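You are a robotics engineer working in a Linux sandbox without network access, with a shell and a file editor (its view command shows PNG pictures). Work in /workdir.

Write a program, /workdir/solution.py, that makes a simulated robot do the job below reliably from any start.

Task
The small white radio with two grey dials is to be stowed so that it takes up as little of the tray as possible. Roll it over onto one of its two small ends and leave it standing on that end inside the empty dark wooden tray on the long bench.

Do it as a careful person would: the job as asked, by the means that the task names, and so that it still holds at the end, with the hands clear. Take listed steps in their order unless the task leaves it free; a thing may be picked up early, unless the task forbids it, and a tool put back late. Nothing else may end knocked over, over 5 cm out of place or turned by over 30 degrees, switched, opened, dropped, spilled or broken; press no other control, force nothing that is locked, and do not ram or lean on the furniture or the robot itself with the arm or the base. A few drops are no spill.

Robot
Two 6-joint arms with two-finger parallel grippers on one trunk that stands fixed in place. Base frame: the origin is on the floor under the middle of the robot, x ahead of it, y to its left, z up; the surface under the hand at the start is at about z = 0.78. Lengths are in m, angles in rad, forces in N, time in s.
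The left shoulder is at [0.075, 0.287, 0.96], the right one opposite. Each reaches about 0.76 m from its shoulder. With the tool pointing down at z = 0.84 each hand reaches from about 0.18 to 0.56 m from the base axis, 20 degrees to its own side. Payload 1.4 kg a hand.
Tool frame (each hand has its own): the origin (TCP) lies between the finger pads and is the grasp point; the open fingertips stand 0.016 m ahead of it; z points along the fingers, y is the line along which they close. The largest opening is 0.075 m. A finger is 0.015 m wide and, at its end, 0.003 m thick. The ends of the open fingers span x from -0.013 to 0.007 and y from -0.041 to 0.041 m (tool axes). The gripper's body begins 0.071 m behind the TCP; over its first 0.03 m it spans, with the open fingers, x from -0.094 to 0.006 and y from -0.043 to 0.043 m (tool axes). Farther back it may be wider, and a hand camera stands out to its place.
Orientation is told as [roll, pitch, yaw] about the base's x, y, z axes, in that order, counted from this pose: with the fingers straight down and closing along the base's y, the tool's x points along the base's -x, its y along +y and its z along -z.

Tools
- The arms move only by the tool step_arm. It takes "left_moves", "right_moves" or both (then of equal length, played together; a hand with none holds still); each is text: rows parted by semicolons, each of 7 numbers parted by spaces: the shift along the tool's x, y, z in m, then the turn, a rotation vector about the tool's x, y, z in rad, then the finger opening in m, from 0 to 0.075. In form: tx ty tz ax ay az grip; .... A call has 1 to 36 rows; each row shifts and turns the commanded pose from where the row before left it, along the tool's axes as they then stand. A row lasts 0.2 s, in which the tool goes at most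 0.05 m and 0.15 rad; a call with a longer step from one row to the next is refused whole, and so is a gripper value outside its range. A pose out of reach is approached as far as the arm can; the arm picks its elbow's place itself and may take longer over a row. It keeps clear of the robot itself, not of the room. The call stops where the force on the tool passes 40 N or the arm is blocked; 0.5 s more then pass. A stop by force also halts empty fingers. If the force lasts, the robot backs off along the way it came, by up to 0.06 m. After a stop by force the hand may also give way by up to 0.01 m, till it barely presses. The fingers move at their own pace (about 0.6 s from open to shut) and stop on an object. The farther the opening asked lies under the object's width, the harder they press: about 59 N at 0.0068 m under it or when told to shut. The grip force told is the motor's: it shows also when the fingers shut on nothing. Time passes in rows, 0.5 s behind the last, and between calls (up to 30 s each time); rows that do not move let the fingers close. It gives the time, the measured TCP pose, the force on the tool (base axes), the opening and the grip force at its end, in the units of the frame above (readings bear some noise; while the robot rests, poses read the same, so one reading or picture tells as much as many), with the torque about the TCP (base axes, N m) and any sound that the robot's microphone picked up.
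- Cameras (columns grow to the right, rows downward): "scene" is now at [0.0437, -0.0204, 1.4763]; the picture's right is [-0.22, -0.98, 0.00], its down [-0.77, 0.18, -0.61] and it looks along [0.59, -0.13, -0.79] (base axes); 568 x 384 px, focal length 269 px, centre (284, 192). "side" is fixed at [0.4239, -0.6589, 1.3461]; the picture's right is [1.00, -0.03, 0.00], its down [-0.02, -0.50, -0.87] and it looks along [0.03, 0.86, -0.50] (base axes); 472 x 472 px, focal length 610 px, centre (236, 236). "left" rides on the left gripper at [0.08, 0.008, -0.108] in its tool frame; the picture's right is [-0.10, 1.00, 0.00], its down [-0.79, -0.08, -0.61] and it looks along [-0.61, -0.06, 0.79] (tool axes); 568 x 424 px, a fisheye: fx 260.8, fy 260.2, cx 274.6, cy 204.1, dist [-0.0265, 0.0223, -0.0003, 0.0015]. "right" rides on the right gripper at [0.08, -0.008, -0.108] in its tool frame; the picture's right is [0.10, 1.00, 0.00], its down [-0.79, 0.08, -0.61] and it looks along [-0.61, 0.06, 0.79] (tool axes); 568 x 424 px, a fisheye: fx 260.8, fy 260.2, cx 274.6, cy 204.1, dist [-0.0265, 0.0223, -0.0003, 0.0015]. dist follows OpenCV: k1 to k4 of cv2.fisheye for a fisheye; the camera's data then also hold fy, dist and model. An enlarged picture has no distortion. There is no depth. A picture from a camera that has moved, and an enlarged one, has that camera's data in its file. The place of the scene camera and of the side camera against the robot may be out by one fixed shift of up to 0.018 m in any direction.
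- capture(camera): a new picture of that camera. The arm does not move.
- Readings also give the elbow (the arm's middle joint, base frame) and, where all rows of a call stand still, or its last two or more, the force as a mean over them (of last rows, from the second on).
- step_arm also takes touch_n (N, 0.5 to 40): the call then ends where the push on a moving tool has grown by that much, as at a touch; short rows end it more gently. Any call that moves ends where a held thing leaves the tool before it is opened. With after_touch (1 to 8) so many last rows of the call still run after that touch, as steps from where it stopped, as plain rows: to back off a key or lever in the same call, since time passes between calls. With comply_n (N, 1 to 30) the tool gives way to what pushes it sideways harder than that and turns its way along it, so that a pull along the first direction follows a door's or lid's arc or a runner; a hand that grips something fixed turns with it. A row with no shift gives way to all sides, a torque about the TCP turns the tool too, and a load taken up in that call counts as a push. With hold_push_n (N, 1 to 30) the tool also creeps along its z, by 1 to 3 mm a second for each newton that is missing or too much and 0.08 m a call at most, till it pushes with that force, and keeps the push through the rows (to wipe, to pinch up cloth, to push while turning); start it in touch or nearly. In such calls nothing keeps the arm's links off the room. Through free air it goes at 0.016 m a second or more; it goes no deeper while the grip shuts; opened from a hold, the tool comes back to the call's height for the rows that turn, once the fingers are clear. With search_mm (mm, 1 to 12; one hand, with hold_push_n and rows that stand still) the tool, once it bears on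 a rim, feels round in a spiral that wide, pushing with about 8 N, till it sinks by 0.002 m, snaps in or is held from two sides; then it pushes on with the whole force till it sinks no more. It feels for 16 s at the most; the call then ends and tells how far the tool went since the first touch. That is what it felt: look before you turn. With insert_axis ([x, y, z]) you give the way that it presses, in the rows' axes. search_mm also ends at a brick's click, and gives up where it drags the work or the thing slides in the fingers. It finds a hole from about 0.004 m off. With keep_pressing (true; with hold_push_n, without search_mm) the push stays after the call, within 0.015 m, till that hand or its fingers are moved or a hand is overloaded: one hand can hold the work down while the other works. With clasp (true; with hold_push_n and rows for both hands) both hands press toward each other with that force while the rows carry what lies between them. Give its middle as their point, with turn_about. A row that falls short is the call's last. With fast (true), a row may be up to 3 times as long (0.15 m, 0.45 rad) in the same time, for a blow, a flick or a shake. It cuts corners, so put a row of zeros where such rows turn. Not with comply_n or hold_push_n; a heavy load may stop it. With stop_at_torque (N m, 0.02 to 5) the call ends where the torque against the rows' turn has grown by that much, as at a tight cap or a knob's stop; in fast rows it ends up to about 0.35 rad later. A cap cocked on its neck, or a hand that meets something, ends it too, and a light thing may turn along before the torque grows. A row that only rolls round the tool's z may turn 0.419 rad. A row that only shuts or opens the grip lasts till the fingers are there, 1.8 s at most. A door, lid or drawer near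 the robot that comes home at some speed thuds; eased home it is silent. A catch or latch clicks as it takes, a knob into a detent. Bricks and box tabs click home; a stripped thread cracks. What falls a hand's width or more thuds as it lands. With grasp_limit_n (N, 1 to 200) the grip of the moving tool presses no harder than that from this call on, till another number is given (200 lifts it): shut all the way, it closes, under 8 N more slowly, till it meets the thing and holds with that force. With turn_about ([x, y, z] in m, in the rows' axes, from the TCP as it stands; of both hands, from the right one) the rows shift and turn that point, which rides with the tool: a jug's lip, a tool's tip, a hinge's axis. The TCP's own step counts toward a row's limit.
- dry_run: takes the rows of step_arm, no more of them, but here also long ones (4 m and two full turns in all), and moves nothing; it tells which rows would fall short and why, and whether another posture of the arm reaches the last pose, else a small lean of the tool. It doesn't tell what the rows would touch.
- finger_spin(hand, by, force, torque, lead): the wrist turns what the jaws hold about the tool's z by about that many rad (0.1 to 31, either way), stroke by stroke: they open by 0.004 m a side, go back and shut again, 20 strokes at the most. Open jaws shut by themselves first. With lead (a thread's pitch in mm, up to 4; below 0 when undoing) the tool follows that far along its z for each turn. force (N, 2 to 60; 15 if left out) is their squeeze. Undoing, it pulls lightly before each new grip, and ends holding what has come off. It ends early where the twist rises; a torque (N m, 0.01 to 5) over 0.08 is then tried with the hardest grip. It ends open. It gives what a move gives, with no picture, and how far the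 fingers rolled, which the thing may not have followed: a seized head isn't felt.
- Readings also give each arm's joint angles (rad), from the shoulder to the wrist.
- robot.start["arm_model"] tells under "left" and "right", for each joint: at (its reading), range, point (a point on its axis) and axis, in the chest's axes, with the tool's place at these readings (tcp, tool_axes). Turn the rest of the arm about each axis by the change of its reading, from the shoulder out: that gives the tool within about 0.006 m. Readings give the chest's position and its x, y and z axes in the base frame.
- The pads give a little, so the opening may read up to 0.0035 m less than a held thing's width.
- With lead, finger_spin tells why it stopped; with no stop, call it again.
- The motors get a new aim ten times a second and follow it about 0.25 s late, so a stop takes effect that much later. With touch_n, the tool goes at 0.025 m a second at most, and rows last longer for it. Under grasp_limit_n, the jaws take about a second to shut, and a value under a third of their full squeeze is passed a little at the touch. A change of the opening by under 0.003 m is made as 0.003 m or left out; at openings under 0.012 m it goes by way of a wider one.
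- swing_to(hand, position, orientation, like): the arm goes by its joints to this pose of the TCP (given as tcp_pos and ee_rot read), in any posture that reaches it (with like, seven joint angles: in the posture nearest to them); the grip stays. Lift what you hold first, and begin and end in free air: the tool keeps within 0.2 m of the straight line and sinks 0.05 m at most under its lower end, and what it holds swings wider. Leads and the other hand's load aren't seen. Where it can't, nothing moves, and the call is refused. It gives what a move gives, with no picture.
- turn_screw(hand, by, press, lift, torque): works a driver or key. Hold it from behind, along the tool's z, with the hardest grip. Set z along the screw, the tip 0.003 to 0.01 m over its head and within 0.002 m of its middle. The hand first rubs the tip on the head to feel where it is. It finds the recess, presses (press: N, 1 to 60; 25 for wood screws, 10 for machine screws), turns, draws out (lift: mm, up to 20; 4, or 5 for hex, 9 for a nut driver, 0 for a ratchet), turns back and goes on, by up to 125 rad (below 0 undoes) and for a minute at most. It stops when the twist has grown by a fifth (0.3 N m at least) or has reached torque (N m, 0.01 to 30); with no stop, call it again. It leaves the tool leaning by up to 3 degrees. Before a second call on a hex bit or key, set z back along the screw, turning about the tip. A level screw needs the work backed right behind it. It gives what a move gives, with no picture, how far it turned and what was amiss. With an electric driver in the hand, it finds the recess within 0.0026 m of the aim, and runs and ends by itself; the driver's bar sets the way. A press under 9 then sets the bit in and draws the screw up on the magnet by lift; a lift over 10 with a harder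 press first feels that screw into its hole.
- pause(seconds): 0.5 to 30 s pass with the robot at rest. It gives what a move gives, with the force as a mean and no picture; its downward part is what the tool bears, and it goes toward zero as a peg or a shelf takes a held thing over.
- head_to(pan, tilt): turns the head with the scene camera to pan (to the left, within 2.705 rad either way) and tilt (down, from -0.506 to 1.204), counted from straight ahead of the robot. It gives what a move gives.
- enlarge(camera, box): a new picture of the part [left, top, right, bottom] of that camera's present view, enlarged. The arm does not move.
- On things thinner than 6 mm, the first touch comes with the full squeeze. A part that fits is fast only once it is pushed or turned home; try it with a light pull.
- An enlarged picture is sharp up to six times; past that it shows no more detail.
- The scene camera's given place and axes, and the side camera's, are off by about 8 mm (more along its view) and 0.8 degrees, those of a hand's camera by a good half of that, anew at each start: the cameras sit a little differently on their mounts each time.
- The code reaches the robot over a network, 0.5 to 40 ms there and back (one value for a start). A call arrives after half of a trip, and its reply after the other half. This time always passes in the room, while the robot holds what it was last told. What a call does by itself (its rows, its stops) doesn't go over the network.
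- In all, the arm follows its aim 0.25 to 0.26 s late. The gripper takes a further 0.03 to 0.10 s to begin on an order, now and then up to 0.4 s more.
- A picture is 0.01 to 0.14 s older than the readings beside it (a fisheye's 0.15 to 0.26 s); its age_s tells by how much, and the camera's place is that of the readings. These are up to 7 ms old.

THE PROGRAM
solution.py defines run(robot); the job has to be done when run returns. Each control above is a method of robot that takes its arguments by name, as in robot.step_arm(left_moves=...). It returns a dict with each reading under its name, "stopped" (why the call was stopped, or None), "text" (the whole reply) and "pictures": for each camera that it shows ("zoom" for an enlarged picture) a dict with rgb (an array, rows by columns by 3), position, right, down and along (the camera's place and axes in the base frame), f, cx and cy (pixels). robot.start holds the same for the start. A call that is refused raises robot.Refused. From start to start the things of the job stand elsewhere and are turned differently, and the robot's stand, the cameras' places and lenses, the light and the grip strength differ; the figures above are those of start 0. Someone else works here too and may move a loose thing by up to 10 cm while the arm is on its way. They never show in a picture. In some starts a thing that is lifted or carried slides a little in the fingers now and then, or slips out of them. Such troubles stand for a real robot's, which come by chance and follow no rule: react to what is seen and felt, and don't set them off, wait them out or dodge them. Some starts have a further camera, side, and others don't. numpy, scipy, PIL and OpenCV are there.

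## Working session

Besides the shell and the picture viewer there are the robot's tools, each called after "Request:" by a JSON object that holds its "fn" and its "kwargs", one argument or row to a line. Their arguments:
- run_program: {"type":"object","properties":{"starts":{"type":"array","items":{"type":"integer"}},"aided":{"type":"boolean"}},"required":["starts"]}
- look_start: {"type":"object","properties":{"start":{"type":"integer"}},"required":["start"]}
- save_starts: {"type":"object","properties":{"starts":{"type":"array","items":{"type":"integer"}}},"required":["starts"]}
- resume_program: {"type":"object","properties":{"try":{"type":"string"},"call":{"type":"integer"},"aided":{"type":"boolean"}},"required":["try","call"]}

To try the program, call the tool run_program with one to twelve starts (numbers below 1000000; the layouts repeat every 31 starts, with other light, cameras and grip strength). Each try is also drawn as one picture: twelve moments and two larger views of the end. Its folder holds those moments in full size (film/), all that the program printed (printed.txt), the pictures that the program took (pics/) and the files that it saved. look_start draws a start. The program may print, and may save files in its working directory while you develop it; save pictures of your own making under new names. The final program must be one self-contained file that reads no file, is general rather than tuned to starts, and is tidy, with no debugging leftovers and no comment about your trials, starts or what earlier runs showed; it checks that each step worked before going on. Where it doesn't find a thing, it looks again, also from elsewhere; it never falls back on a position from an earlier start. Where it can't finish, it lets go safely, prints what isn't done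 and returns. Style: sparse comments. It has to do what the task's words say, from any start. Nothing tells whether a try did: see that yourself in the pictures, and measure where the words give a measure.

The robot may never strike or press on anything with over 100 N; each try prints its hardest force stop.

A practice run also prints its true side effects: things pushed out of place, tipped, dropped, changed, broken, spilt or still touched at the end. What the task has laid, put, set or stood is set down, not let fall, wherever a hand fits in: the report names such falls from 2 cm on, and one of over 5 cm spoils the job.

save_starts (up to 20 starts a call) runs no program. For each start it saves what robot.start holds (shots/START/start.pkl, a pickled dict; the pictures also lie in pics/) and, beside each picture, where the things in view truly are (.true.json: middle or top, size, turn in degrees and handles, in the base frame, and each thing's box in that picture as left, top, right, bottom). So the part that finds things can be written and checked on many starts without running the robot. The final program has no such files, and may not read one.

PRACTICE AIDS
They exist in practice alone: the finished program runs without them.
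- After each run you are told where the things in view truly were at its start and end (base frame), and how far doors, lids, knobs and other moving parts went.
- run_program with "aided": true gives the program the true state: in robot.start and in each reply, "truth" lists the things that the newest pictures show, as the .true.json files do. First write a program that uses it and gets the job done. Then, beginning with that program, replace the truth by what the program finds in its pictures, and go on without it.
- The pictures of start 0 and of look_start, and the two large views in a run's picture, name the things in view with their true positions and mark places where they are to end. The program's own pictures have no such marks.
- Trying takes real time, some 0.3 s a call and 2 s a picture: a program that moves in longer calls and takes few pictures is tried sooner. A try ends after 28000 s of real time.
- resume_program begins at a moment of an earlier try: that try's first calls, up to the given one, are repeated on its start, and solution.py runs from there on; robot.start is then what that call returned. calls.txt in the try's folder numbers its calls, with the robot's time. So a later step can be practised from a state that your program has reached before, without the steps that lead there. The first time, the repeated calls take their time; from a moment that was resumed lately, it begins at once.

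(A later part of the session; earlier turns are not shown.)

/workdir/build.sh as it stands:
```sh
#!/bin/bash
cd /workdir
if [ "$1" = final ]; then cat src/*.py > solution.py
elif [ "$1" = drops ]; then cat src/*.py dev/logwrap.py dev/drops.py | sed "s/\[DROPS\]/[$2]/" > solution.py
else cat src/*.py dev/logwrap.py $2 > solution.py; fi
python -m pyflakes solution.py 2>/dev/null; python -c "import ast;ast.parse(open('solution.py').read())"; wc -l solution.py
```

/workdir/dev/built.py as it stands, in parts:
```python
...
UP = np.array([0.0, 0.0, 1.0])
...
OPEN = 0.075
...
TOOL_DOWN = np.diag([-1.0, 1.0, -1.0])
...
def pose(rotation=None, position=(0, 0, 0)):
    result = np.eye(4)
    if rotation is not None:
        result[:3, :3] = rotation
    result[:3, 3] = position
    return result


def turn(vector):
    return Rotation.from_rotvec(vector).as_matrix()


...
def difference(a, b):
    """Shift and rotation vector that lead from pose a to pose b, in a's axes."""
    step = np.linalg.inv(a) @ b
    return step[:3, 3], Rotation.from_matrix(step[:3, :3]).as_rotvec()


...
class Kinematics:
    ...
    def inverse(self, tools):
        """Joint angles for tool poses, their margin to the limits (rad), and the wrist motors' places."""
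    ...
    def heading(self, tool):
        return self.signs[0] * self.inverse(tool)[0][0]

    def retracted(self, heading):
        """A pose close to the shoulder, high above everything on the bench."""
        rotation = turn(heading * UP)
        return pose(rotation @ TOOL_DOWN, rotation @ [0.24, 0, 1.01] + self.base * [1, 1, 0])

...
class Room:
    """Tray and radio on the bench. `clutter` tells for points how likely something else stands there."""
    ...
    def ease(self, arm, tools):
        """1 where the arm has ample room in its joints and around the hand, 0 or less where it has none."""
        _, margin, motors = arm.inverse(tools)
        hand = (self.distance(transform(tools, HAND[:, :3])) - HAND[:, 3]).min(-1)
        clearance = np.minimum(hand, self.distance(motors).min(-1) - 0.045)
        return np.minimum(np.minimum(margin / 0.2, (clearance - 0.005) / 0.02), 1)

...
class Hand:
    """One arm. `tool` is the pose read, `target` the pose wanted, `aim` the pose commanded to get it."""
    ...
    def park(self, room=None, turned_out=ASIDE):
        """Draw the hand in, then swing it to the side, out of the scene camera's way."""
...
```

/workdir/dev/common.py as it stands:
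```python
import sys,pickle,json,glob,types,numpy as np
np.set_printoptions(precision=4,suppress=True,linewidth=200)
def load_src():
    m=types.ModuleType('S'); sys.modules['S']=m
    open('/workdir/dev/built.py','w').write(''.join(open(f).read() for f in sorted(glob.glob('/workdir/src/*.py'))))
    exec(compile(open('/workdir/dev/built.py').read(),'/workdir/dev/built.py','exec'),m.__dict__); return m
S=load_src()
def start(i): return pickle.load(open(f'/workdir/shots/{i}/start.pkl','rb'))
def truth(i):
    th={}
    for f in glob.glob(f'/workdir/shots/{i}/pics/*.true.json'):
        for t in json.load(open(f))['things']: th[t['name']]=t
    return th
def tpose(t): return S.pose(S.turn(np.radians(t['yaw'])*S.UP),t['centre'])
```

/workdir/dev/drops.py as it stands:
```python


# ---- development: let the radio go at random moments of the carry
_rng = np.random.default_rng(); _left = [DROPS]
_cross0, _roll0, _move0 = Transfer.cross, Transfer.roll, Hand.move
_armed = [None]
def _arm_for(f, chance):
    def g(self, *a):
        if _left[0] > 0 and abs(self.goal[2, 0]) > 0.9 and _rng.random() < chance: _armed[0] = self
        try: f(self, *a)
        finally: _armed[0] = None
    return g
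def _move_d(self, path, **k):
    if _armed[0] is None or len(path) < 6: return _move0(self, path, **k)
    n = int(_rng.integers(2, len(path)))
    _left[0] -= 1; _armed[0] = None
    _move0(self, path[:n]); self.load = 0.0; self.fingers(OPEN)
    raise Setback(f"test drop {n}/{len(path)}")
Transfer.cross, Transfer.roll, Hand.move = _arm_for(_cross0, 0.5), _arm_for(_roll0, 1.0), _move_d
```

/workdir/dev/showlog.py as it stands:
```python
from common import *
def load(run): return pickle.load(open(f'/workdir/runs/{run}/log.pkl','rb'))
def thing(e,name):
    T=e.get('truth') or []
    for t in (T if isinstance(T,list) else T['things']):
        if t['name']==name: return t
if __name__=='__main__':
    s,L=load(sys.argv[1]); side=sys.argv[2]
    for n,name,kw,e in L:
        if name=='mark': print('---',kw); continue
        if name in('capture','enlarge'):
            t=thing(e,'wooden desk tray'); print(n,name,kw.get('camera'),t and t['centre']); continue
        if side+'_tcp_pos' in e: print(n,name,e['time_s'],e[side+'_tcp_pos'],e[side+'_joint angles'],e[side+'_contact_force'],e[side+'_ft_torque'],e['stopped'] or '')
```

```bash
cd /workdir/dev && python - <<'EOF'
from showlog import *
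s,L=load('043_start30')
for n,name,kw,e in L:
    if name=='step_arm' and n in(64,65,68,73,74,77,78,79,80,81,82,83,91,93,109,116):
        t=e['text'].split('\n')
        print(n,len(list(kw.values())[0].split(';')),[l for l in t if not l.startswith(('right_','left_c','left_ft','left_grip','chest','head','truth'))][:8],'\n')
print([k for k in e])
EOF
grep -l "short\|itself" ../runs/*/printed.txt | head; python - <<'EOF'
import glob,pickle,re,collections
C=collections.Counter()
for f in sorted(glob.glob('/workdir/runs/*/log.pkl')):
    try: s,L=pickle.load(open(f,'rb'))
    except Exception as x: continue
    for n,name,kw,e in L:
        if name=='step_arm':
            l=[x for x in e['text'].split('\n') if not re.match(r'(left_|right_|chest|head|time_s|truth)',x)]
            for x in l: C[re.sub(r'[-\d.]+','#',x)[:170]]+=1
for k,v in C.most_common(25): print(v,k)
EOF
```

```text
64 36 ['time_s: 118.5', 'left_tcp_pos: [0.2883, -0.0978, 0.9395]', 'left_ee_rot: [0.166, 0.072, -2.272]', 'left_joint angles: [1.185, 0.728, 0.0, 1.018, 1.281, 1.71, -1.101]', 'left_elbow: [0.134, 0.1191, 1.1571]', "left joints allow a turn about the tool's z of: [0.873, -3.316]"] 

65 13 ['time_s: 121.6', 'left_tcp_pos: [0.2763, -0.0747, 0.9172]', 'left_ee_rot: [0.014, 0.249, 3.14]', 'left_joint angles: [1.229, 0.478, 0.0, 1.546, 1.019, 1.801, -1.929]', 'left_elbow: [0.1072, 0.1671, 1.194]', "left joints allow a turn about the tool's z of: [0.0, -4.189]"] 

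68 10 ['time_s: 126.7', 'left_tcp_pos: [0.2757, -0.0761, 0.8453]', 'left_ee_rot: [0.019, 0.539, -3.138]', 'left_joint angles: [1.328, 0.581, 0.0, 1.829, 0.569, 2.089, -1.857]', 'left_elbow: [0.1, 0.14, 1.1811]', "left joints allow a turn about the tool's z of: [0.175, 0.0]"] 

73 16 ['time_s: 135.9', 'left_tcp_pos: [0.2787, -0.1268, 0.8634]', 'left_ee_rot: [-0.466, 0.699, 2.99]', 'left_joint angles: [1.407, 1.182, 0.0, 0.794, 1.513, 2.327, -1.576]', 'left_elbow: [0.1029, 0.039, 1.0599]', "left joints allow a turn about the tool's z of: [0.0, 0.0]"] 

74 1 ['time_s: 136.6', 'left_tcp_pos: [0.2786, -0.1268, 0.8635]', 'left_ee_rot: [-0.466, 0.699, 2.99]', 'left_joint angles: [1.407, 1.182, 0.0, 0.794, 1.513, 2.327, -1.576]', 'left_elbow: [0.1029, 0.039, 1.0599]', "left hand out of reach, approached as far as the arm can: row 1 (row 1: the arm would meet the robot's body; short by 0.005 m and 0.035 rad)", "left joints allow a turn about the tool's z of: [0.0, 0.0]"] 

77 11 ['time_s: 140.2', 'left_tcp_pos: [0.276, -0.1277, 0.8899]', 'left_ee_rot: [-0.424, 0.766, 3.019]', 'left_joint angles: [1.421, 1.126, 0.0, 0.824, 1.522, 2.374, -1.529]', 'left_elbow: [0.098, 0.0449, 1.074]', 'left hand out of reach, approached as far as the arm can: row 5 (row 5: the arm would meet the other arm; short by 0.005 m and 0.017 rad)', "left joints allow a turn about the tool's z of: [0.175, 0.0]"] 

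78 8 ['time_s: 142.3', 'left_tcp_pos: [0.2779, -0.1281, 0.9465]', 'left_ee_rot: [-0.278, 0.817, 3.128]', 'left_joint angles: [1.422, 0.998, 0.0, 0.843, 1.536, 2.398, -1.51]', 'left_elbow: [0.0961, 0.0609, 1.103]', "left joints allow a turn about the tool's z of: [0.524, 0.0]"] 

79 3 ['time_s: 143.4', 'left_tcp_pos: [0.2779, -0.1281, 0.9465]', 'left_ee_rot: [-0.278, 0.817, 3.128]', 'left_mean force: [0.29, 0.55, -1.78]', 'left_joint angles: [1.422, 0.997, 0.0, 0.843, 1.536, 2.398, -1.51]', 'left_elbow: [0.0961, 0.0609, 1.103]', "left joints allow a turn about the tool's z of: [0.524, 0.0]"] 

80 11 ['time_s: 144.3', 'left_tcp_pos: [0.2763, -0.13, 0.9486]', 'left_ee_rot: [-0.264, 0.819, 3.135]', 'left_joint angles: [1.426, 0.997, 0.0, 0.836, 1.534, 2.398, -1.508]', 'left_elbow: [0.095, 0.061, 1.1039]', 'left hand out of reach, approached as far as the arm can: row 2 (row 2: joint 4 at its end (1 is at the shoulder); short by 0.011 m and 0.017 rad)', "left joints allow a turn about the tool's z of: [0.524, 0.0]"] 

81 3 ['time_s: 145.4', 'left_tcp_pos: [0.2721, -0.1368, 0.9709]', 'left_ee_rot: [-0.164, 0.836, -3.086]', 'left_joint angles: [1.438, 0.96, 0.0, 0.812, 1.531, 2.407, -1.503]', 'left_elbow: [0.091, 0.0658, 1.1119]', 'left hand out of reach, approached as far as the arm can: row 3 (row 3: joint 4 at its end (1 is at the shoulder); short by 0.015 m and 0.035 rad)', "left joints allow a turn about the tool's z of: [0.524, 0.0]"] 

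82 36 ['time_s: 146.4', 'left_tcp_pos: [0.2689, -0.1255, 0.9727]', 'left_ee_rot: [-0.115, 0.812, -3.001]', 'left_joint angles: [1.436, 0.923, 0.0, 0.853, 1.538, 2.375, -1.44]', 'left_elbow: [0.091, 0.0711, 1.119]', 'left hand out of reach, approached as far as the arm can: row 2 (row 2: joint 4 at its end (1 is at the shoulder); short by 0.004 m and 0.035 rad)', "left joints allow a turn about the tool's z of: [0.524, 0.0]"] 

83 3 ['time_s: 147.1', 'left_tcp_pos: [0.2695, -0.127, 0.9733]', 'left_ee_rot: [-0.098, 0.813, -2.984]', 'left_joint angles: [1.435, 0.927, 0.0, 0.846, 1.532, 2.375, -1.436]', 'left_elbow: [0.091, 0.0711, 1.119]', 'left hand out of reach, approached as far as the arm can: row 1 (row 1: joint 4 at its end (1 is at the shoulder); short by 0.02 m and 0.087 rad)', "left joints allow a turn about the tool's z of: [0.524, 0.0]"] 

91 18 ['time_s: 163.3', 'left_tcp_pos: [0.268, -0.122, 0.973]', 'left_ee_rot: [-0.131, 0.799, -3.0]', 'left_joint angles: [1.435, 0.925, 0.0, 0.845, 1.564, 2.361, -1.429]', 'left_elbow: [0.091, 0.0711, 1.119]', 'right hand out of reach, approached as far as the arm can: row 12 (row 12: the arm would meet the other arm; short by 0.004 m and 0.0 rad)', "right joints allow a turn about the tool's z of: [2.094, 0.0]"] 

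93 3 ['time_s: 166.8', 'left_tcp_pos: [0.2686, -0.1252, 0.9722]', 'left_ee_rot: [-0.1, 0.799, -2.977]', 'left_mean force: [-0.66, 1.62, -0.77]', 'left_joint angles: [1.435, 0.925, 0.0, 0.845, 1.541, 2.361, -1.429]', 'left_elbow: [0.091, 0.0711, 1.119]', "right joints allow a turn about the tool's z of: [2.094, 0.0]"] 

109 33 ['time_s: 196.8', 'left_tcp_pos: [0.2648, 0.0003, 1.0062]', 'left_ee_rot: [-0.55, 0.623, 2.622]', 'left_joint angles: [1.388, 0.237, 0.0, 1.763, 1.251, 2.372, -2.047]', 'left_elbow: [0.0751, 0.2191, 1.2171]', 'left hand out of reach, approached as far as the arm can: row 7 (row 7: joint 6 at its end (1 is at the shoulder); short by 0.008 m and 0.035 rad)', "left joints allow a turn about the tool's z of: [0.0, -4.189]"] 

116 36 ['time_s: 205.0', 'left_tcp_pos: [0.226, -0.0324, 1.0457]', 'left_ee_rot: [-0.67, 0.581, 2.409]', 'left_joint angles: [1.522, 0.309, 0.0, 1.536, 1.504, 2.409, -2.053]', 'left_elbow: [0.0649, 0.1999, 1.211]', 'left hand out of reach, approached as far as the arm can: row 3 (row 3: joint 4, 6 at its end (1 is at the shoulder); short by 0.005 m and 0.035 rad)', "left joints allow a turn about the tool's z of: [0.0, -1.047]"] 

['room_radio', 'room_tray']
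../runs/004_start0/printed.txt
2624 left joints allow a turn about the tool's z of: [#, #]
2494 right joints allow a turn about the tool's z of: [#, #]
26 the left forearm leant on something, up to # N
23 left hand out of reach, approached as far as the arm can: row # (row #: joint #, # at its end (# is at the shoulder); short by # m and # rad)
15 left hand out of reach, approached as far as the arm can: row # (row #: the arm would meet the robot's body; short by # m and # rad)
13 left hand out of reach, approached as far as the arm can: row # (row #: joint # at its end (# is at the shoulder); short by # m and # rad)
11 stopped in row # (left hand): the held thing left the tool; the commanded pose is now the measured one
11 right hand out of reach, approached as far as the arm can: row # (row #: the arm would meet the other arm; short by # m and # rad)
10 right hand out of reach, approached as far as the arm can: row # (row #: joint # at its end (# is at the shoulder); short by # m and # rad)
6 stopped in row # (right hand): the held thing left the tool; the commanded pose is now the measured one
5 heard: thud
2 stopped in row # (right hand): the force on the tool changed by as much as was asked; the commanded pose now lies on the row's line, as far along as the tool got
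1 left hand out of reach, approached as far as the arm can: row # (row #: the arm can't take that pose from this posture; short by # m and # rad)
1 left hand out of reach, approached as far as the arm can: row # (row #: the arm would meet the other arm; short by # m and # rad)
```

```bash
cd /workdir/dev && python - <<'EOF'
import glob,pickle,re,collections
for f in sorted(glob.glob('/workdir/runs/*/log.pkl')):
    try: s,L=pickle.load(open(f,'rb'))
    except Exception as x: continue
    out=[];tag=''
    for n,name,kw,e in L:
        if name=='mark' and kw not in('fit',): tag=kw
        if name=='step_arm':
            for x in e['text'].split('\n'):
                if 'out of reach' in x or 'leant' in x: out.append((n,tag,len(list(kw.values())[0].split(';')),x.replace('hand out of reach, approached as far as the arm can','OOR')[:120]))
    if out:
        print(f.split('/')[-2],len(out))
        for o in out[:6]: print('    ',o)
print(len(glob.glob('/workdir/runs/*/log.pkl')))
EOF
python - <<'EOF'
import pickle
s=pickle.load(open('/workdir/shots/0/start.pkl','rb'))
print(s['arm_model']['left']['range'], s['arm_model'].keys(), s.keys())
EOF
```

```text
040_start96 1
     (188, 'withdraw', 3, "left OOR: row 1 (row 1: the arm can't take that pose from this posture; short by 0.0 m and 0.07 rad)")
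043_start30 99
     (69, 'touch_down', 7, "left OOR: row 4 (row 4: the arm would meet the robot's body; short by 0.004 m and 0.0 rad)")
     (70, 'touch_down', 7, "left OOR: row 3 (row 3: the arm would meet the robot's body; short by 0.003 m and 0.017 rad)")
     (74, '/lay_down', 1, "left OOR: row 1 (row 1: the arm would meet the robot's body; short by 0.005 m and 0.035 rad)")
     (75, '/lay_down', 1, "left OOR: row 1 (row 1: the arm would meet the robot's body; short by 0.004 m and 0.017 rad)")
     (77, '/lay_down', 11, 'left OOR: row 5 (row 5: the arm would meet the other arm; short by 0.005 m and 0.017 rad)')
     (80, 'withdraw', 11, 'left OOR: row 2 (row 2: joint 4 at its end (1 is at the shoulder); short by 0.011 m and 0.017 rad)')
113
[[-2.58309, 3.01942], [-1.53589, 2.05949], [0.0, 0.0], [0.03491, 3.05433], [-1.53589, 1.53589], [0.03491, 3.10669], [-2.05949, 2.05949]] dict_keys(['left', 'right']) dict_keys(['stopped', 'text', 'time_s', 'left_tcp_pos', 'left_ee_rot', 'left_contact_force', 'left_ft_torque', 'left_gripper_width', 'left_grip_force', 'left_joint angles', 'left_elbow', 'right_tcp_pos', 'right_ee_rot', 'right_contact_force', 'right_ft_torque', 'right_gripper_width', 'right_grip_force', 'right_joint angles', 'right_elbow', 'chest position', 'chest axes', 'head pan, tilt', 'pictures', 'arm_model'])
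```

```bash
cd /workdir && cat > dev/probe_body.py <<'EOF'


def run(robot):
    import re
    hands = {side: Hand(robot, side) for side in ("left", "right")}
    for hand in hands.values(): hand.park()
    robot.head_to(pan=0.0, tilt=0.98)
    rng = np.random.default_rng(5); out = []
    room = Room(pose(None, [2, 0, 0.8]), pose(None, [2, 1, 0.8]), None)
    for k in range(420):
        hand = hands[("left", "right")[k % 2]]; arm = hand.arm; s = np.sign(arm.base[1])
        while True:
            lean, az, roll = rng.uniform(0, 1.5), rng.uniform(-np.pi, np.pi), rng.uniform(-np.pi, np.pi)
            R = turn(lean * np.array([np.cos(az), np.sin(az), 0])) @ turn(roll * UP) @ TOOL_DOWN
            T = pose(R, [rng.uniform(0.22, 0.42), s * rng.uniform(-0.3, 0.15), rng.uniform(0.82, 0.98)])
            if room.ease(arm, T) > 0.3 and arm.inverse(T)[2][:, 0].min() < 0.26: break
        mid = arm.retracted(np.clip(arm.heading(T), -0.8, 0.8) if k % 4 > 1 else arm.heading(T))
        path = arm.path(hand.target, mid, T)
        path = path[np.unique(np.linspace(0, len(path) - 1, 34).round().astype(int))]
        rows = [np.concatenate([*difference(a, b), [OPEN]]) for a, b in zip([hand.aim, *path], path)]
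        try: r = robot.dry_run(**{hand.side + "_moves": ";".join(" ".join(f"{v:.6f}" for v in row) for row in rows)})
        except robot.Refused as e: print('refused', e); continue
        out.append((hand.side, path, r["text"]))
    _pickle.dump(out, open('probe.pkl', 'wb'))
    import collections
    for t, c in collections.Counter(re.sub(r'[-\d.]+', '#', o[2])[:200] for o in out).most_common(12): print(c, t)
EOF
./build.sh dev dev/probe_body.py
```

```text
1430 solution.py
```

Request:
{"fn": "run_program", "kwargs": {
  "starts": [30],
  "aided": true
}}

```text
start 30: the program ran to its end; ended at 15 s after 423 calls; force stops 0; side effects: none; picture: runs/044_start30/film.png
truly, at the start (base frame, m): battery radio middle [0.542, 0.005, 0.815], turned -94.0 degrees; wooden desk tray middle [0.327, 0.135, 0.807], turned 180.0 degrees; battery radio volume dial middle [0.541, 0.038, 0.858], turned to -0.0 degrees (shut 0.0, open 240.0); battery radio tuning dial middle [0.537, -0.027, 0.858], turned to -0.0 degrees (shut 0.0, open 270.0); visitor badge middle [0.51, -0.28, 0.78], turned -87.0 degrees; taxi receipt middle [0.52, 0.38, 0.781], its own corners [[0.48, 0.412, 0.78], [0.475, 0.356, 0.78], [0.56, 0.348, 0.78], [0.565, 0.405, 0.78]], 100% lying open; top bench drawer near the plant middle [0.438, 0.33, 0.64], slid to 0.0 (shut 0.0, open 0.39)
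truly, at the end (base frame, m): battery radio middle [0.542, 0.005, 0.815], turned -94.0 degrees; wooden desk tray middle [0.327, 0.135, 0.807], turned 180.0 degrees; postal scale tare key middle [0.502, -0.495, 0.81], slid to -0.0 (shut 0.0, open 0.002); taxi receipt middle [0.52, 0.38, 0.781], its own corners [[0.48, 0.412, 0.78], [0.475, 0.356, 0.78], [0.56, 0.348, 0.78], [0.565, 0.405, 0.78]], 100% lying open; visitor badge middle [0.51, -0.28, 0.78], turned -87.0 degrees; postal scale middle [0.58, -0.44, 0.799], turned -90.0 degrees; top bench drawer near the plant middle [0.438, 0.33, 0.64], slid to 0.0 (shut 0.0, open 0.39)
truly, parts that move: battery radio volume dial turns from 0 (shut) to 240 (open) degrees: -0 at the start, -0 to -0 on the way, -0 at the end; battery radio tuning dial turns from 0 (shut) to 270 (open) degrees: -0 at the start, -0 to -0 on the way, -0 at the end; top bench drawer near the plant slides from 0 (shut) to 390 (open) mm: 0 at the start, 0 to 0 on the way, 0 at the end; postal scale tare key slides from 0 (shut) to 2 (open) mm: -0 at the start, -0 to -0 on the way, -0 at the end
418 every row is in reach
1 left hand would fall short: row #, #, # (row #: the arm would meet the other arm; short by # m and # rad; no clear posture reaches the last pose from here; it does with the tool turned by [#, #, #] ra
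1 left hand would fall short: row #, #, #, # (row #: the arm would meet the other arm; short by # m and # rad; no clear posture reaches the last pose from here; it does with the tool turned by [#, #, #]
```

```bash
cd /workdir && ls && wc -l src/*.py && cat src/e_motion.py
```

```text
__pycache__
build.sh
dev
pics
runs
shots
solution.py
solution_017.py
solution_032.py
solution_037.py
src
src_v1
src_v2
src_v3
src_v4
src_v5
start0
summ.py
   92 src/a_base.py
   99 src/b_kin.py
  347 src/c_plan.py
  190 src/d1_cam.py
  113 src/d2_find.py
  126 src/e_motion.py
   99 src/f_survey.py
  292 src/g_job.py
 1358 total


# ---------------------------------------------------------------- moving

ASIDE = 0.55


def straight(start, end, stride=0.02, swing=0.08):
    shift, spin = difference(start, end)
    count = max(1, int(np.ceil(max(np.linalg.norm(shift) / stride, np.linalg.norm(spin) / swing))))
    return np.array([start @ pose(turn(spin * t), shift * t) for t in np.arange(1, count + 1) / count])


class Hand:
    """One arm. `tool` is the pose read, `target` the pose wanted, `aim` the pose commanded to get it."""

    def __init__(self, robot, side):
        self.robot, self.side = robot, side
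        self.arm = Kinematics(robot.start["arm_model"][side], np.array(robot.start["chest position"]))
        self.opening = OPEN
        self.load = 0.0
        self.trim = np.zeros(6)
        self.read(robot.start)
        self.aim = self.target = self.tool
        self.aim_known = True
        # The camera sits a little to one side on its mount; the fingers in its picture show by how much.
        view = View(robot.start["pictures"][side])
        fingers = fit(view, FINGER_MODEL, self.tool, [0.005] * 3 + [1e-4] * 3, reach=0.015)
        self.camera_slip = local(self.tool, fingers.pose[:3, 3])[1] * (fingers.found.min() > 0.25)

    def read(self, reply):
        rotation = Rotation.from_euler("xyz", reply[self.side + "_ee_rot"]).as_matrix() @ TOOL_DOWN
        self.tool = pose(rotation, reply[self.side + "_tcp_pos"])
        self.width = reply[self.side + "_gripper_width"]

    @property
    def holding(self):
        return self.opening < OPEN and self.width > 2 * RADIO.half[1] - 0.012

    def move(self, path, load=None, trim=None):
        """Run through the poses. The aim allows for the load, and leads each joint by what friction holds back."""
        joints, margins, _ = self.arm.inverse(path)
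        if margins.min() < -0.3:
            raise Setback(f"the {self.side} arm cannot reach that far")
        start = self.arm.inverse(self.target)[0]
        if len(joints) > 3:
            padded = np.vstack([start, start, joints, joints[-1], joints[-1]])
            joints = (padded[:-2] + padded[1:-1] + padded[2:]) / 3
        loads = np.linspace(self.load, self.load if load is None else load, len(joints) + 1)[1:]
        steps = joints - np.vstack([start, start, start, joints])[:len(joints)]
        trims = self.arm.FRICTION * np.tanh(steps / 0.005) if trim is None else [trim]
        aims = []
        for q, weight, extra in zip(joints, loads, trims):
            aim = self.arm.forward(q - self.arm.sag(q, weight) + extra)
            aims.extend(straight(aims[-1] if aims else self.aim, aim, 0.048, 0.145))
        self.target, self.load, self.trim = self.arm.forward(joints[-1]), loads[-1], trims[-1]
        for first in range(0, len(aims), 36):
            self._send(aims[first:first + 36])

    def _send(self, aims):
        rows = [np.concatenate([*difference(a, b), [self.opening]]) for a, b in zip([self.aim, *aims], aims)]
        text = ";".join(" ".join(f"{value:.6f}" for value in row) for row in rows)
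        try:
            reply = self.robot.step_arm(**{self.side + "_moves": text})
        except self.robot.Refused as refusal:
            self.target = self.tool
            raise Setback(f"the {self.side} arm refused to move: {refusal}") from refusal
        self.read(reply)
        self.aim = aims[-1]
        if reply["stopped"]:
            self.load, self.trim = self.load * self.holding, np.zeros(6)
            joints = self.arm.inverse(self.tool)[0]
            self.target, self.aim = self.tool, self.arm.forward(joints - self.arm.sag(joints, self.load))
            self.aim_known = False
            raise Setback(f"the {self.side} arm stopped: {reply['stopped']}")

    def go(self, target, stride=0.02, load=None):
        self.move(straight(self.target, target, stride), load)

    def go_toward(self, target, stride=0.02):
        """Go as much of the way as the arm can reach."""
        path = self.arm.eased(straight(self.target, target, stride), margin=0.0)
        path = path[np.cumprod(self.arm.inverse(path)[1] > -0.1, dtype=bool)]
        if len(path):
            self.move(path)

    def rest(self):
        """Let the soft arm come to rest after a long move."""
        self.read(self.robot.pause(seconds=1.5))

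    def settle(self):
        """Take out what friction leaves between the reading and the target."""
        for _ in range(2):
            distance, twist = gap(self.tool, self.target)
            if distance < 0.003 and twist < 0.02:
                break
            error = self.arm.inverse(self.target)[0] - self.arm.inverse(self.tool)[0]
            self.move(self.target[None], trim=np.clip(self.trim + 0.8 * error, -0.04, 0.04))

    def fingers(self, opening):
        self.opening = opening
        self._send([self.aim] * 3)

    def reach_out(self, room, target):
        drawn_in = self.arm.retracted(self.arm.heading(target))
        self.move(np.concatenate([self.arm.path(self.target, drawn_in), room.route(self.arm, drawn_in, target)]))
        self.rest()

    def park(self, room=None, turned_out=ASIDE):
        """Draw the hand in, then swing it to the side, out of the scene camera's way."""
        heading = np.copysign(turned_out, self.arm.base[1])
        drawn_in, aside = self.arm.retracted(self.arm.heading(self.target)), self.arm.retracted(heading)
        if gap(self.target, aside)[0] > 0.02:
            inward = room.route(self.arm, self.target, drawn_in) if room else self.arm.path(self.target, drawn_in)
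            self.move(np.concatenate([inward, self.arm.path(drawn_in, aside)]))
        if not self.aim_known:
            self.read(self.robot.swing_to(hand=self.side, position=aside[:3, 3].tolist(),
                                          orientation=[0, 0, heading]))
            self.aim, self.aim_known = aside, True

    def look(self, *covers):
        """The hand camera's view, in which the fingers and the given things hide what is behind them."""
        tool, width = self.tool, self.width
        picture = self.robot.capture(camera=self.side)["pictures"][self.side]
        return View(picture, lambda points: hand_distance(local(tool, points), width), *covers,
                    correction=-self.camera_slip * tool[:3, 1])
```

```bash
cd /workdir && cat src/g_job.py
```

```text
# ---------------------------------------------------------------- handling

TRANSFERS = 10


class Transfer:
    """Takes the radio and sets it down as planned.

    The arm's readings are off by an amount that depends on its posture: `bias` leads from the room's frame
    to the frame of the readings, as last seen by the cameras."""

    def __init__(self, hand, room, plan):
        self.hand, self.room = hand, room
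        self.grip, self.goal = plan.grip, plan.goal
        self.bias = np.eye(4)

    @property
    def held(self):
        return self.hand.tool @ np.linalg.inv(self.grip)

    @property
    def span(self):
        return 2 * RADIO.half @ np.abs(self.grip[:3, 1])

    def carry_out(self):
        self.approach()
        self.grasp()
        bias, grasp = self.bias, self.room.radio @ self.grip
        try:
            self.lift()
            if inside_tray(self.room.tray, self.goal[:3, 3]) > 0:
                self.stand_in_tray()
            else:
                self.bias = pose(None, (bias @ grasp - grasp)[:3, 3] * [1, 1, 0])
                self.lay_down()
        except Setback:
            if self.hand.holding and not attempt(self.put_back, bias, grasp):
                self.let_down()
            raise
        self.room.radio = self.goal

    def approach(self):
        hand, grasp = self.hand, self.room.radio @ self.grip
        hand.reach_out(self.room, hand.arm.eased(shifted(backed_off(hand.arm.eased(grasp)), 0.04 * UP)))
        self.sight_radio(0.045)
        self.advance(self.way_in(grasp, STANDOFF, 0.02))
        if OPEN - self.span < 0.01:
            self.hook_in(grasp)
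        else:
            self.advance(self.way_in(grasp, 0.055, 0.015))
        self.advance(self.way_in(grasp, 0.0, 0.01))

    def way_in(self, grasp, short_by, stride):
        """A path along the fingers, to that far short of the grasp."""
        arm = self.hand.arm
        end = backed_off(arm.eased(self.bias @ grasp, margin=0.04), short_by)
        return centred(straight(self.hand.target, arm.eased(end, margin=0.04), stride), self.bias @ self.room.radio)

    def advance(self, path):
        hand = self.hand
        hand.move(path)
        if gap(hand.tool, hand.target)[0] < 0.025:
            hand.settle()
        if gap(hand.tool, hand.target)[0] > 0.012:
            raise Setback("something is in the hand's way")
        self.sight_radio(0.015)

    def hook_in(self, grasp):
        hand = self.hand
        above, *rest = max((hooking(grasp, self.room.radio, side) for side in (-1, 1)),
                           key=lambda tools: self.room.ease(hand.arm, tools).min())
        self.advance(straight(hand.target, hand.arm.eased(self.bias @ above, margin=0.04)))
        for tool in rest:
            hand.go(hand.arm.eased(self.bias @ tool, margin=0.0), 0.005)
        if (hand.tool - hand.target)[2, 3] > 0.008:
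            raise Setback("a finger has landed on the radio")

    def sight_radio(self, tolerance):
        """Update the bias from the radio on the bench, unless it has been moved."""
        radio = self.room.radio
        expected = self.bias @ radio
        view = self.hand.look(tray_cover(self.bias @ self.room.tray))
        if view.in_sight(outline(RADIO_MODEL[0], expected, view.eye)[0]).mean() < 0.3:
            return
        sighting = radio_near(view, radio, expected, tolerance)
        if sighting.found[0] < 0.37 * sighting.seen[0] or gap(expected, sighting.pose)[0] > tolerance:
            raise Setback("the radio is no longer where it was")
        self.bias = sighting.pose @ np.linalg.inv(radio)

    def grasp(self, opening=0.0):
        hand = self.hand
        self.grip = squared(np.linalg.inv(self.bias @ self.room.radio) @ hand.tool)
        hand.fingers(opening)
        if abs(hand.width - self.span) > 0.006:
            raise Setback("the fingers did not close on the radio's sides")

    def lift(self):
        hand = self.hand
        hand.go(shifted(hand.target, 0.006 * UP), 0.002, load=RADIO_WEIGHT)
        self.rise()
        hand.settle()
        self.sight_grip(hand.look())
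        if box_distance(self.grip[:3, 3], RADIO.half) > -0.003:
            raise Setback("the radio has slid to the fingertips")
        self.bias = np.eye(4)

    def rise(self):
        hand = self.hand
        hand.go(raised(hand.arm, hand.target, self.grip), 0.015, load=RADIO_WEIGHT)

    def sight_grip(self, view):
        """Check that the radio is still held, and update the grip from where it now sits between the fingers."""
        if not self.hand.holding:
            raise Setback("the radio has slipped out of the fingers")
        tool = self.hand.tool
        closing = np.abs(self.grip[:3, 1]) > 0.7
        steady, slid = ([*np.where(closing, 0.004, 0.02), *np.where(closing, swing, 0.02)] for swing in (0.03, 0.08))
        sighting = fit(view, RADIO_MODEL, self.held, steady)
        if sighting.found[0] < 0.8 * sighting.seen[0]:
            swings = [pose(turn([0, swing, 0])) for swing in np.arange(-0.8, 0.9, 0.1)]
            slides = lattice(0.052, 0.004) @ tool[:3, [0, 2, 1]].T
            matches = search(view, RADIO_MODEL, tool @ swings @ np.linalg.inv(self.grip), slides, 0.003)[:8]
            other = max((fit(view, RADIO_MODEL, start, slid) for _, start in matches), key=conviction)
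            sighting = other if conviction(other) > conviction(sighting) + 0.15 else sighting
        if sighting.found[0] > 0.35:
            self.grip = np.linalg.inv(sighting.pose) @ tool

    def cross(self):
        """Bring the radio over its goal, above the tray's rim."""
        hand = self.hand
        self.rise()
        hand.move(self.room.way_over(hand.arm, hand.target, self.bias @ self.goal @ self.grip, self.grip))
        hand.rest()

    def roll(self, tool):
        hand = self.hand
        way = self.room.way_round(hand.arm, np.linalg.inv(self.bias) @ hand.target, tool, self.grip)
        hand.move(hand.arm.eased(self.bias @ way, margin=0.0))
        hand.rest()

    def sight_tray(self):
        """Look at grip and tray, and tell whether that has updated the bias.

        The head camera helps where the tray is not as expected."""
        hand, room = self.hand, self.room
        view = hand.look()
        self.sight_grip(view)
        view.covers.append(radio_cover(self.held, 0.003))
        sighting = tray_near(view, self.bias @ room.tray)
        if sighting.found[0] < max(0.15, 0.8 * sighting.seen[0]):
            tray = find_tray(View(hand.robot.capture(camera="scene")["pictures"]["scene"]), enough=0.35)
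            other = sighting if tray is None else tray_near(view, self.bias @ on_bench(tray))
            if agreement(other) > agreement(sighting) + 0.05:
                room.tray, sighting = on_bench(tray), other
            if sighting.found[0] < max(0.1, 0.6 * sighting.seen[0]):
                if tray is None or gap(tray, room.tray)[0] > 0.025:
                    raise Setback("the tray is not to be seen under the hand")
                return False
        self.bias = sighting.pose @ np.linalg.inv(room.tray)
        return True

    def reachable(self, goals):
        return self.hand.arm.inverse(self.bias @ goals @ self.grip)[1] > 0

    def goal_holds(self):
        return (place_ease(self.hand.arm, self.room, self.goal, self.grip) > 0 and self.reachable(self.goal)
                and inside_tray(self.room.tray, transform(self.goal, RADIO_CORNERS)).min() > 0.015)

    def choose_goal(self):
        """Suit the goal to tray and grip as last seen. Let go at a slight slant, the radio rights itself."""
        hand, room = self.hand, self.room
        upright, merits = standing_goals(room, np.sign(self.goal[2, 0]))
        options = []
        for slant in (0.0, 0.08, 0.16):
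            goals = slanted(upright, self.grip, slant)
            within = self.reachable(goals)
            options.append(best_goal(hand.side, hand.arm, room, self.grip, goals[within], merits[within], 0.75))
        if not any(options):
            raise Setback("the radio cannot be stood in the tray with this grip")
        self.goal = max(filter(None, options), key=lambda plan: min(plan.ease, AMPLE)).goal

    def stand_in_tray(self):
        self.choose_goal()
        self.cross()
        self.sight_tray()
        for _ in range(5):
            self.choose_goal()
            self.roll(shifted(self.goal @ self.grip, HOVER * UP))
            self.sight_tray()
            if not self.goal_holds():
                continue
            self.touch_down()
            doubt = 0.005 if self.sight_tray() else 0.018
            if stands_in(self.bias @ self.room.tray, self.held, gap(levelled(self.goal), self.goal)[1], doubt):
                return
        raise Setback("the radio would not come to stand upright in the tray")

    def lay_down(self):
        self.cross()
        self.roll(raised(self.hand.arm, self.goal @ self.grip, self.grip))
        self.sight_grip(self.hand.look())
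        self.touch_down()

    def touch_down(self):
        """Lower the radio to its goal and let the surface take its weight."""
        hand, radio = self.hand, np.linalg.inv(self.grip)
        tool = self.bias @ self.goal @ self.grip
        hand.go(hand.arm.eased(shifted(tool, 0.7 * HOVER * UP), margin=0.0), 0.01)
        hand.settle()
        hand.go(hand.arm.eased(tool, margin=0.0), 0.005)
        hand.move(np.array([hand.target] * 5), load=0.0)
        for _ in range(2):
            hand.go(shifted(hand.target, (underside(hand.tool @ radio) - underside(hand.target @ radio)) * UP), 0.004)

    def put_back(self, bias, grasp):
        """Lay the radio down where it was taken from, as flat as the present grip allows."""
        lying = self.room.radio
        goals = np.array([lying, *straight(lying, grasp @ np.linalg.inv(self.grip), stride=0.1)])
        goals = shifted(goals, (underside(lying) - underside(goals))[:, None] * UP)
        self.goal = goals[np.argmax(np.minimum(self.room.ease(self.hand.arm, goals @ self.grip), 0))]
        self.bias = bias
        self.lay_down()

    def let_down(self):
        """Lower the radio on the spot, so that it does not fall when the fingers open."""
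        hand = self.hand
        if hand.holding:
            hand.go_toward(shifted(hand.target, (self.room.floor(self.held[:3, 3]) - underside(self.held)) * UP), 0.004)

    def withdraw(self):
        hand = self.hand
        radio = hand.target @ np.linalg.inv(self.grip)
        away = radio @ way_out(self.grip, radio[2, :3])[-1] if hand.holding else backed_off(hand.target)
        hand.load = 0.0
        hand.fingers(OPEN)
        hand.go_toward(away, 0.01)
        hand.go_toward(shifted(backed_off(hand.target, 0.015), 0.03 * UP))
        hand.park(self.room)


class Drag(Transfer):
    """Slides the radio off a wall that leaves no room for a finger. The fingers never shut as far as the dials."""

    def carry_out(self):
        hand = self.hand
        self.approach()
        hand.go(shifted(hand.target, -0.011 * UP), 0.003)
        self.grasp(opening=0.04)
        end = shifted(hand.tool, (self.bias @ (self.goal - self.room.radio))[:3, 3])
        hand.go(shifted(hand.tool, 0.005 * UP), 0.002, load=RADIO_WEIGHT)
        hand.go_toward(shifted(end, 0.005 * UP), 0.005)
        hand.go(shifted(hand.target, -0.005 * UP), 0.001, load=0.0)
        self.room.radio = self.goal


def attempt(step, *arguments):
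    """Tells whether the step worked."""
    try:
        step(*arguments)
    except Setback as setback:
        print(f"Setback: {setback}.")
        return False
    return True


def run(robot):
    hands = {side: Hand(robot, side) for side in ("left", "right")}
    arms = {side: hand.arm for side, hand in hands.items()}
    failed_grasps, set_down = [], True
    try:
        for transfers_left in range(TRANSFERS, -1, -1):
            standing = False
            room = survey(robot, hands)
            standing = stands_in(room.tray, room.radio)
            if standing and set_down:
                print("Done: the radio stands on its end inside the tray.")
                return
            if not transfers_left:
                raise Setback("too many attempts have failed")
            plan = choose_plan(arms, room, failed_grasps)
            grasp = room.radio @ plan.grip
            transfer = (Drag if plan.drags else Transfer)(hands[plan.side], room, plan)
            set_down = attempt(transfer.carry_out)
            if not set_down:
                failed_grasps.append(grasp)
            if not attempt(transfer.withdraw):
                attempt(transfer.withdraw)
    except (Setback, robot.Refused) as reason:
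        state = "stands in the tray but was not set down by hand" if standing else "was not seen standing in the tray"
        print(f"Not done: the radio {state}, because {reason}.")
```

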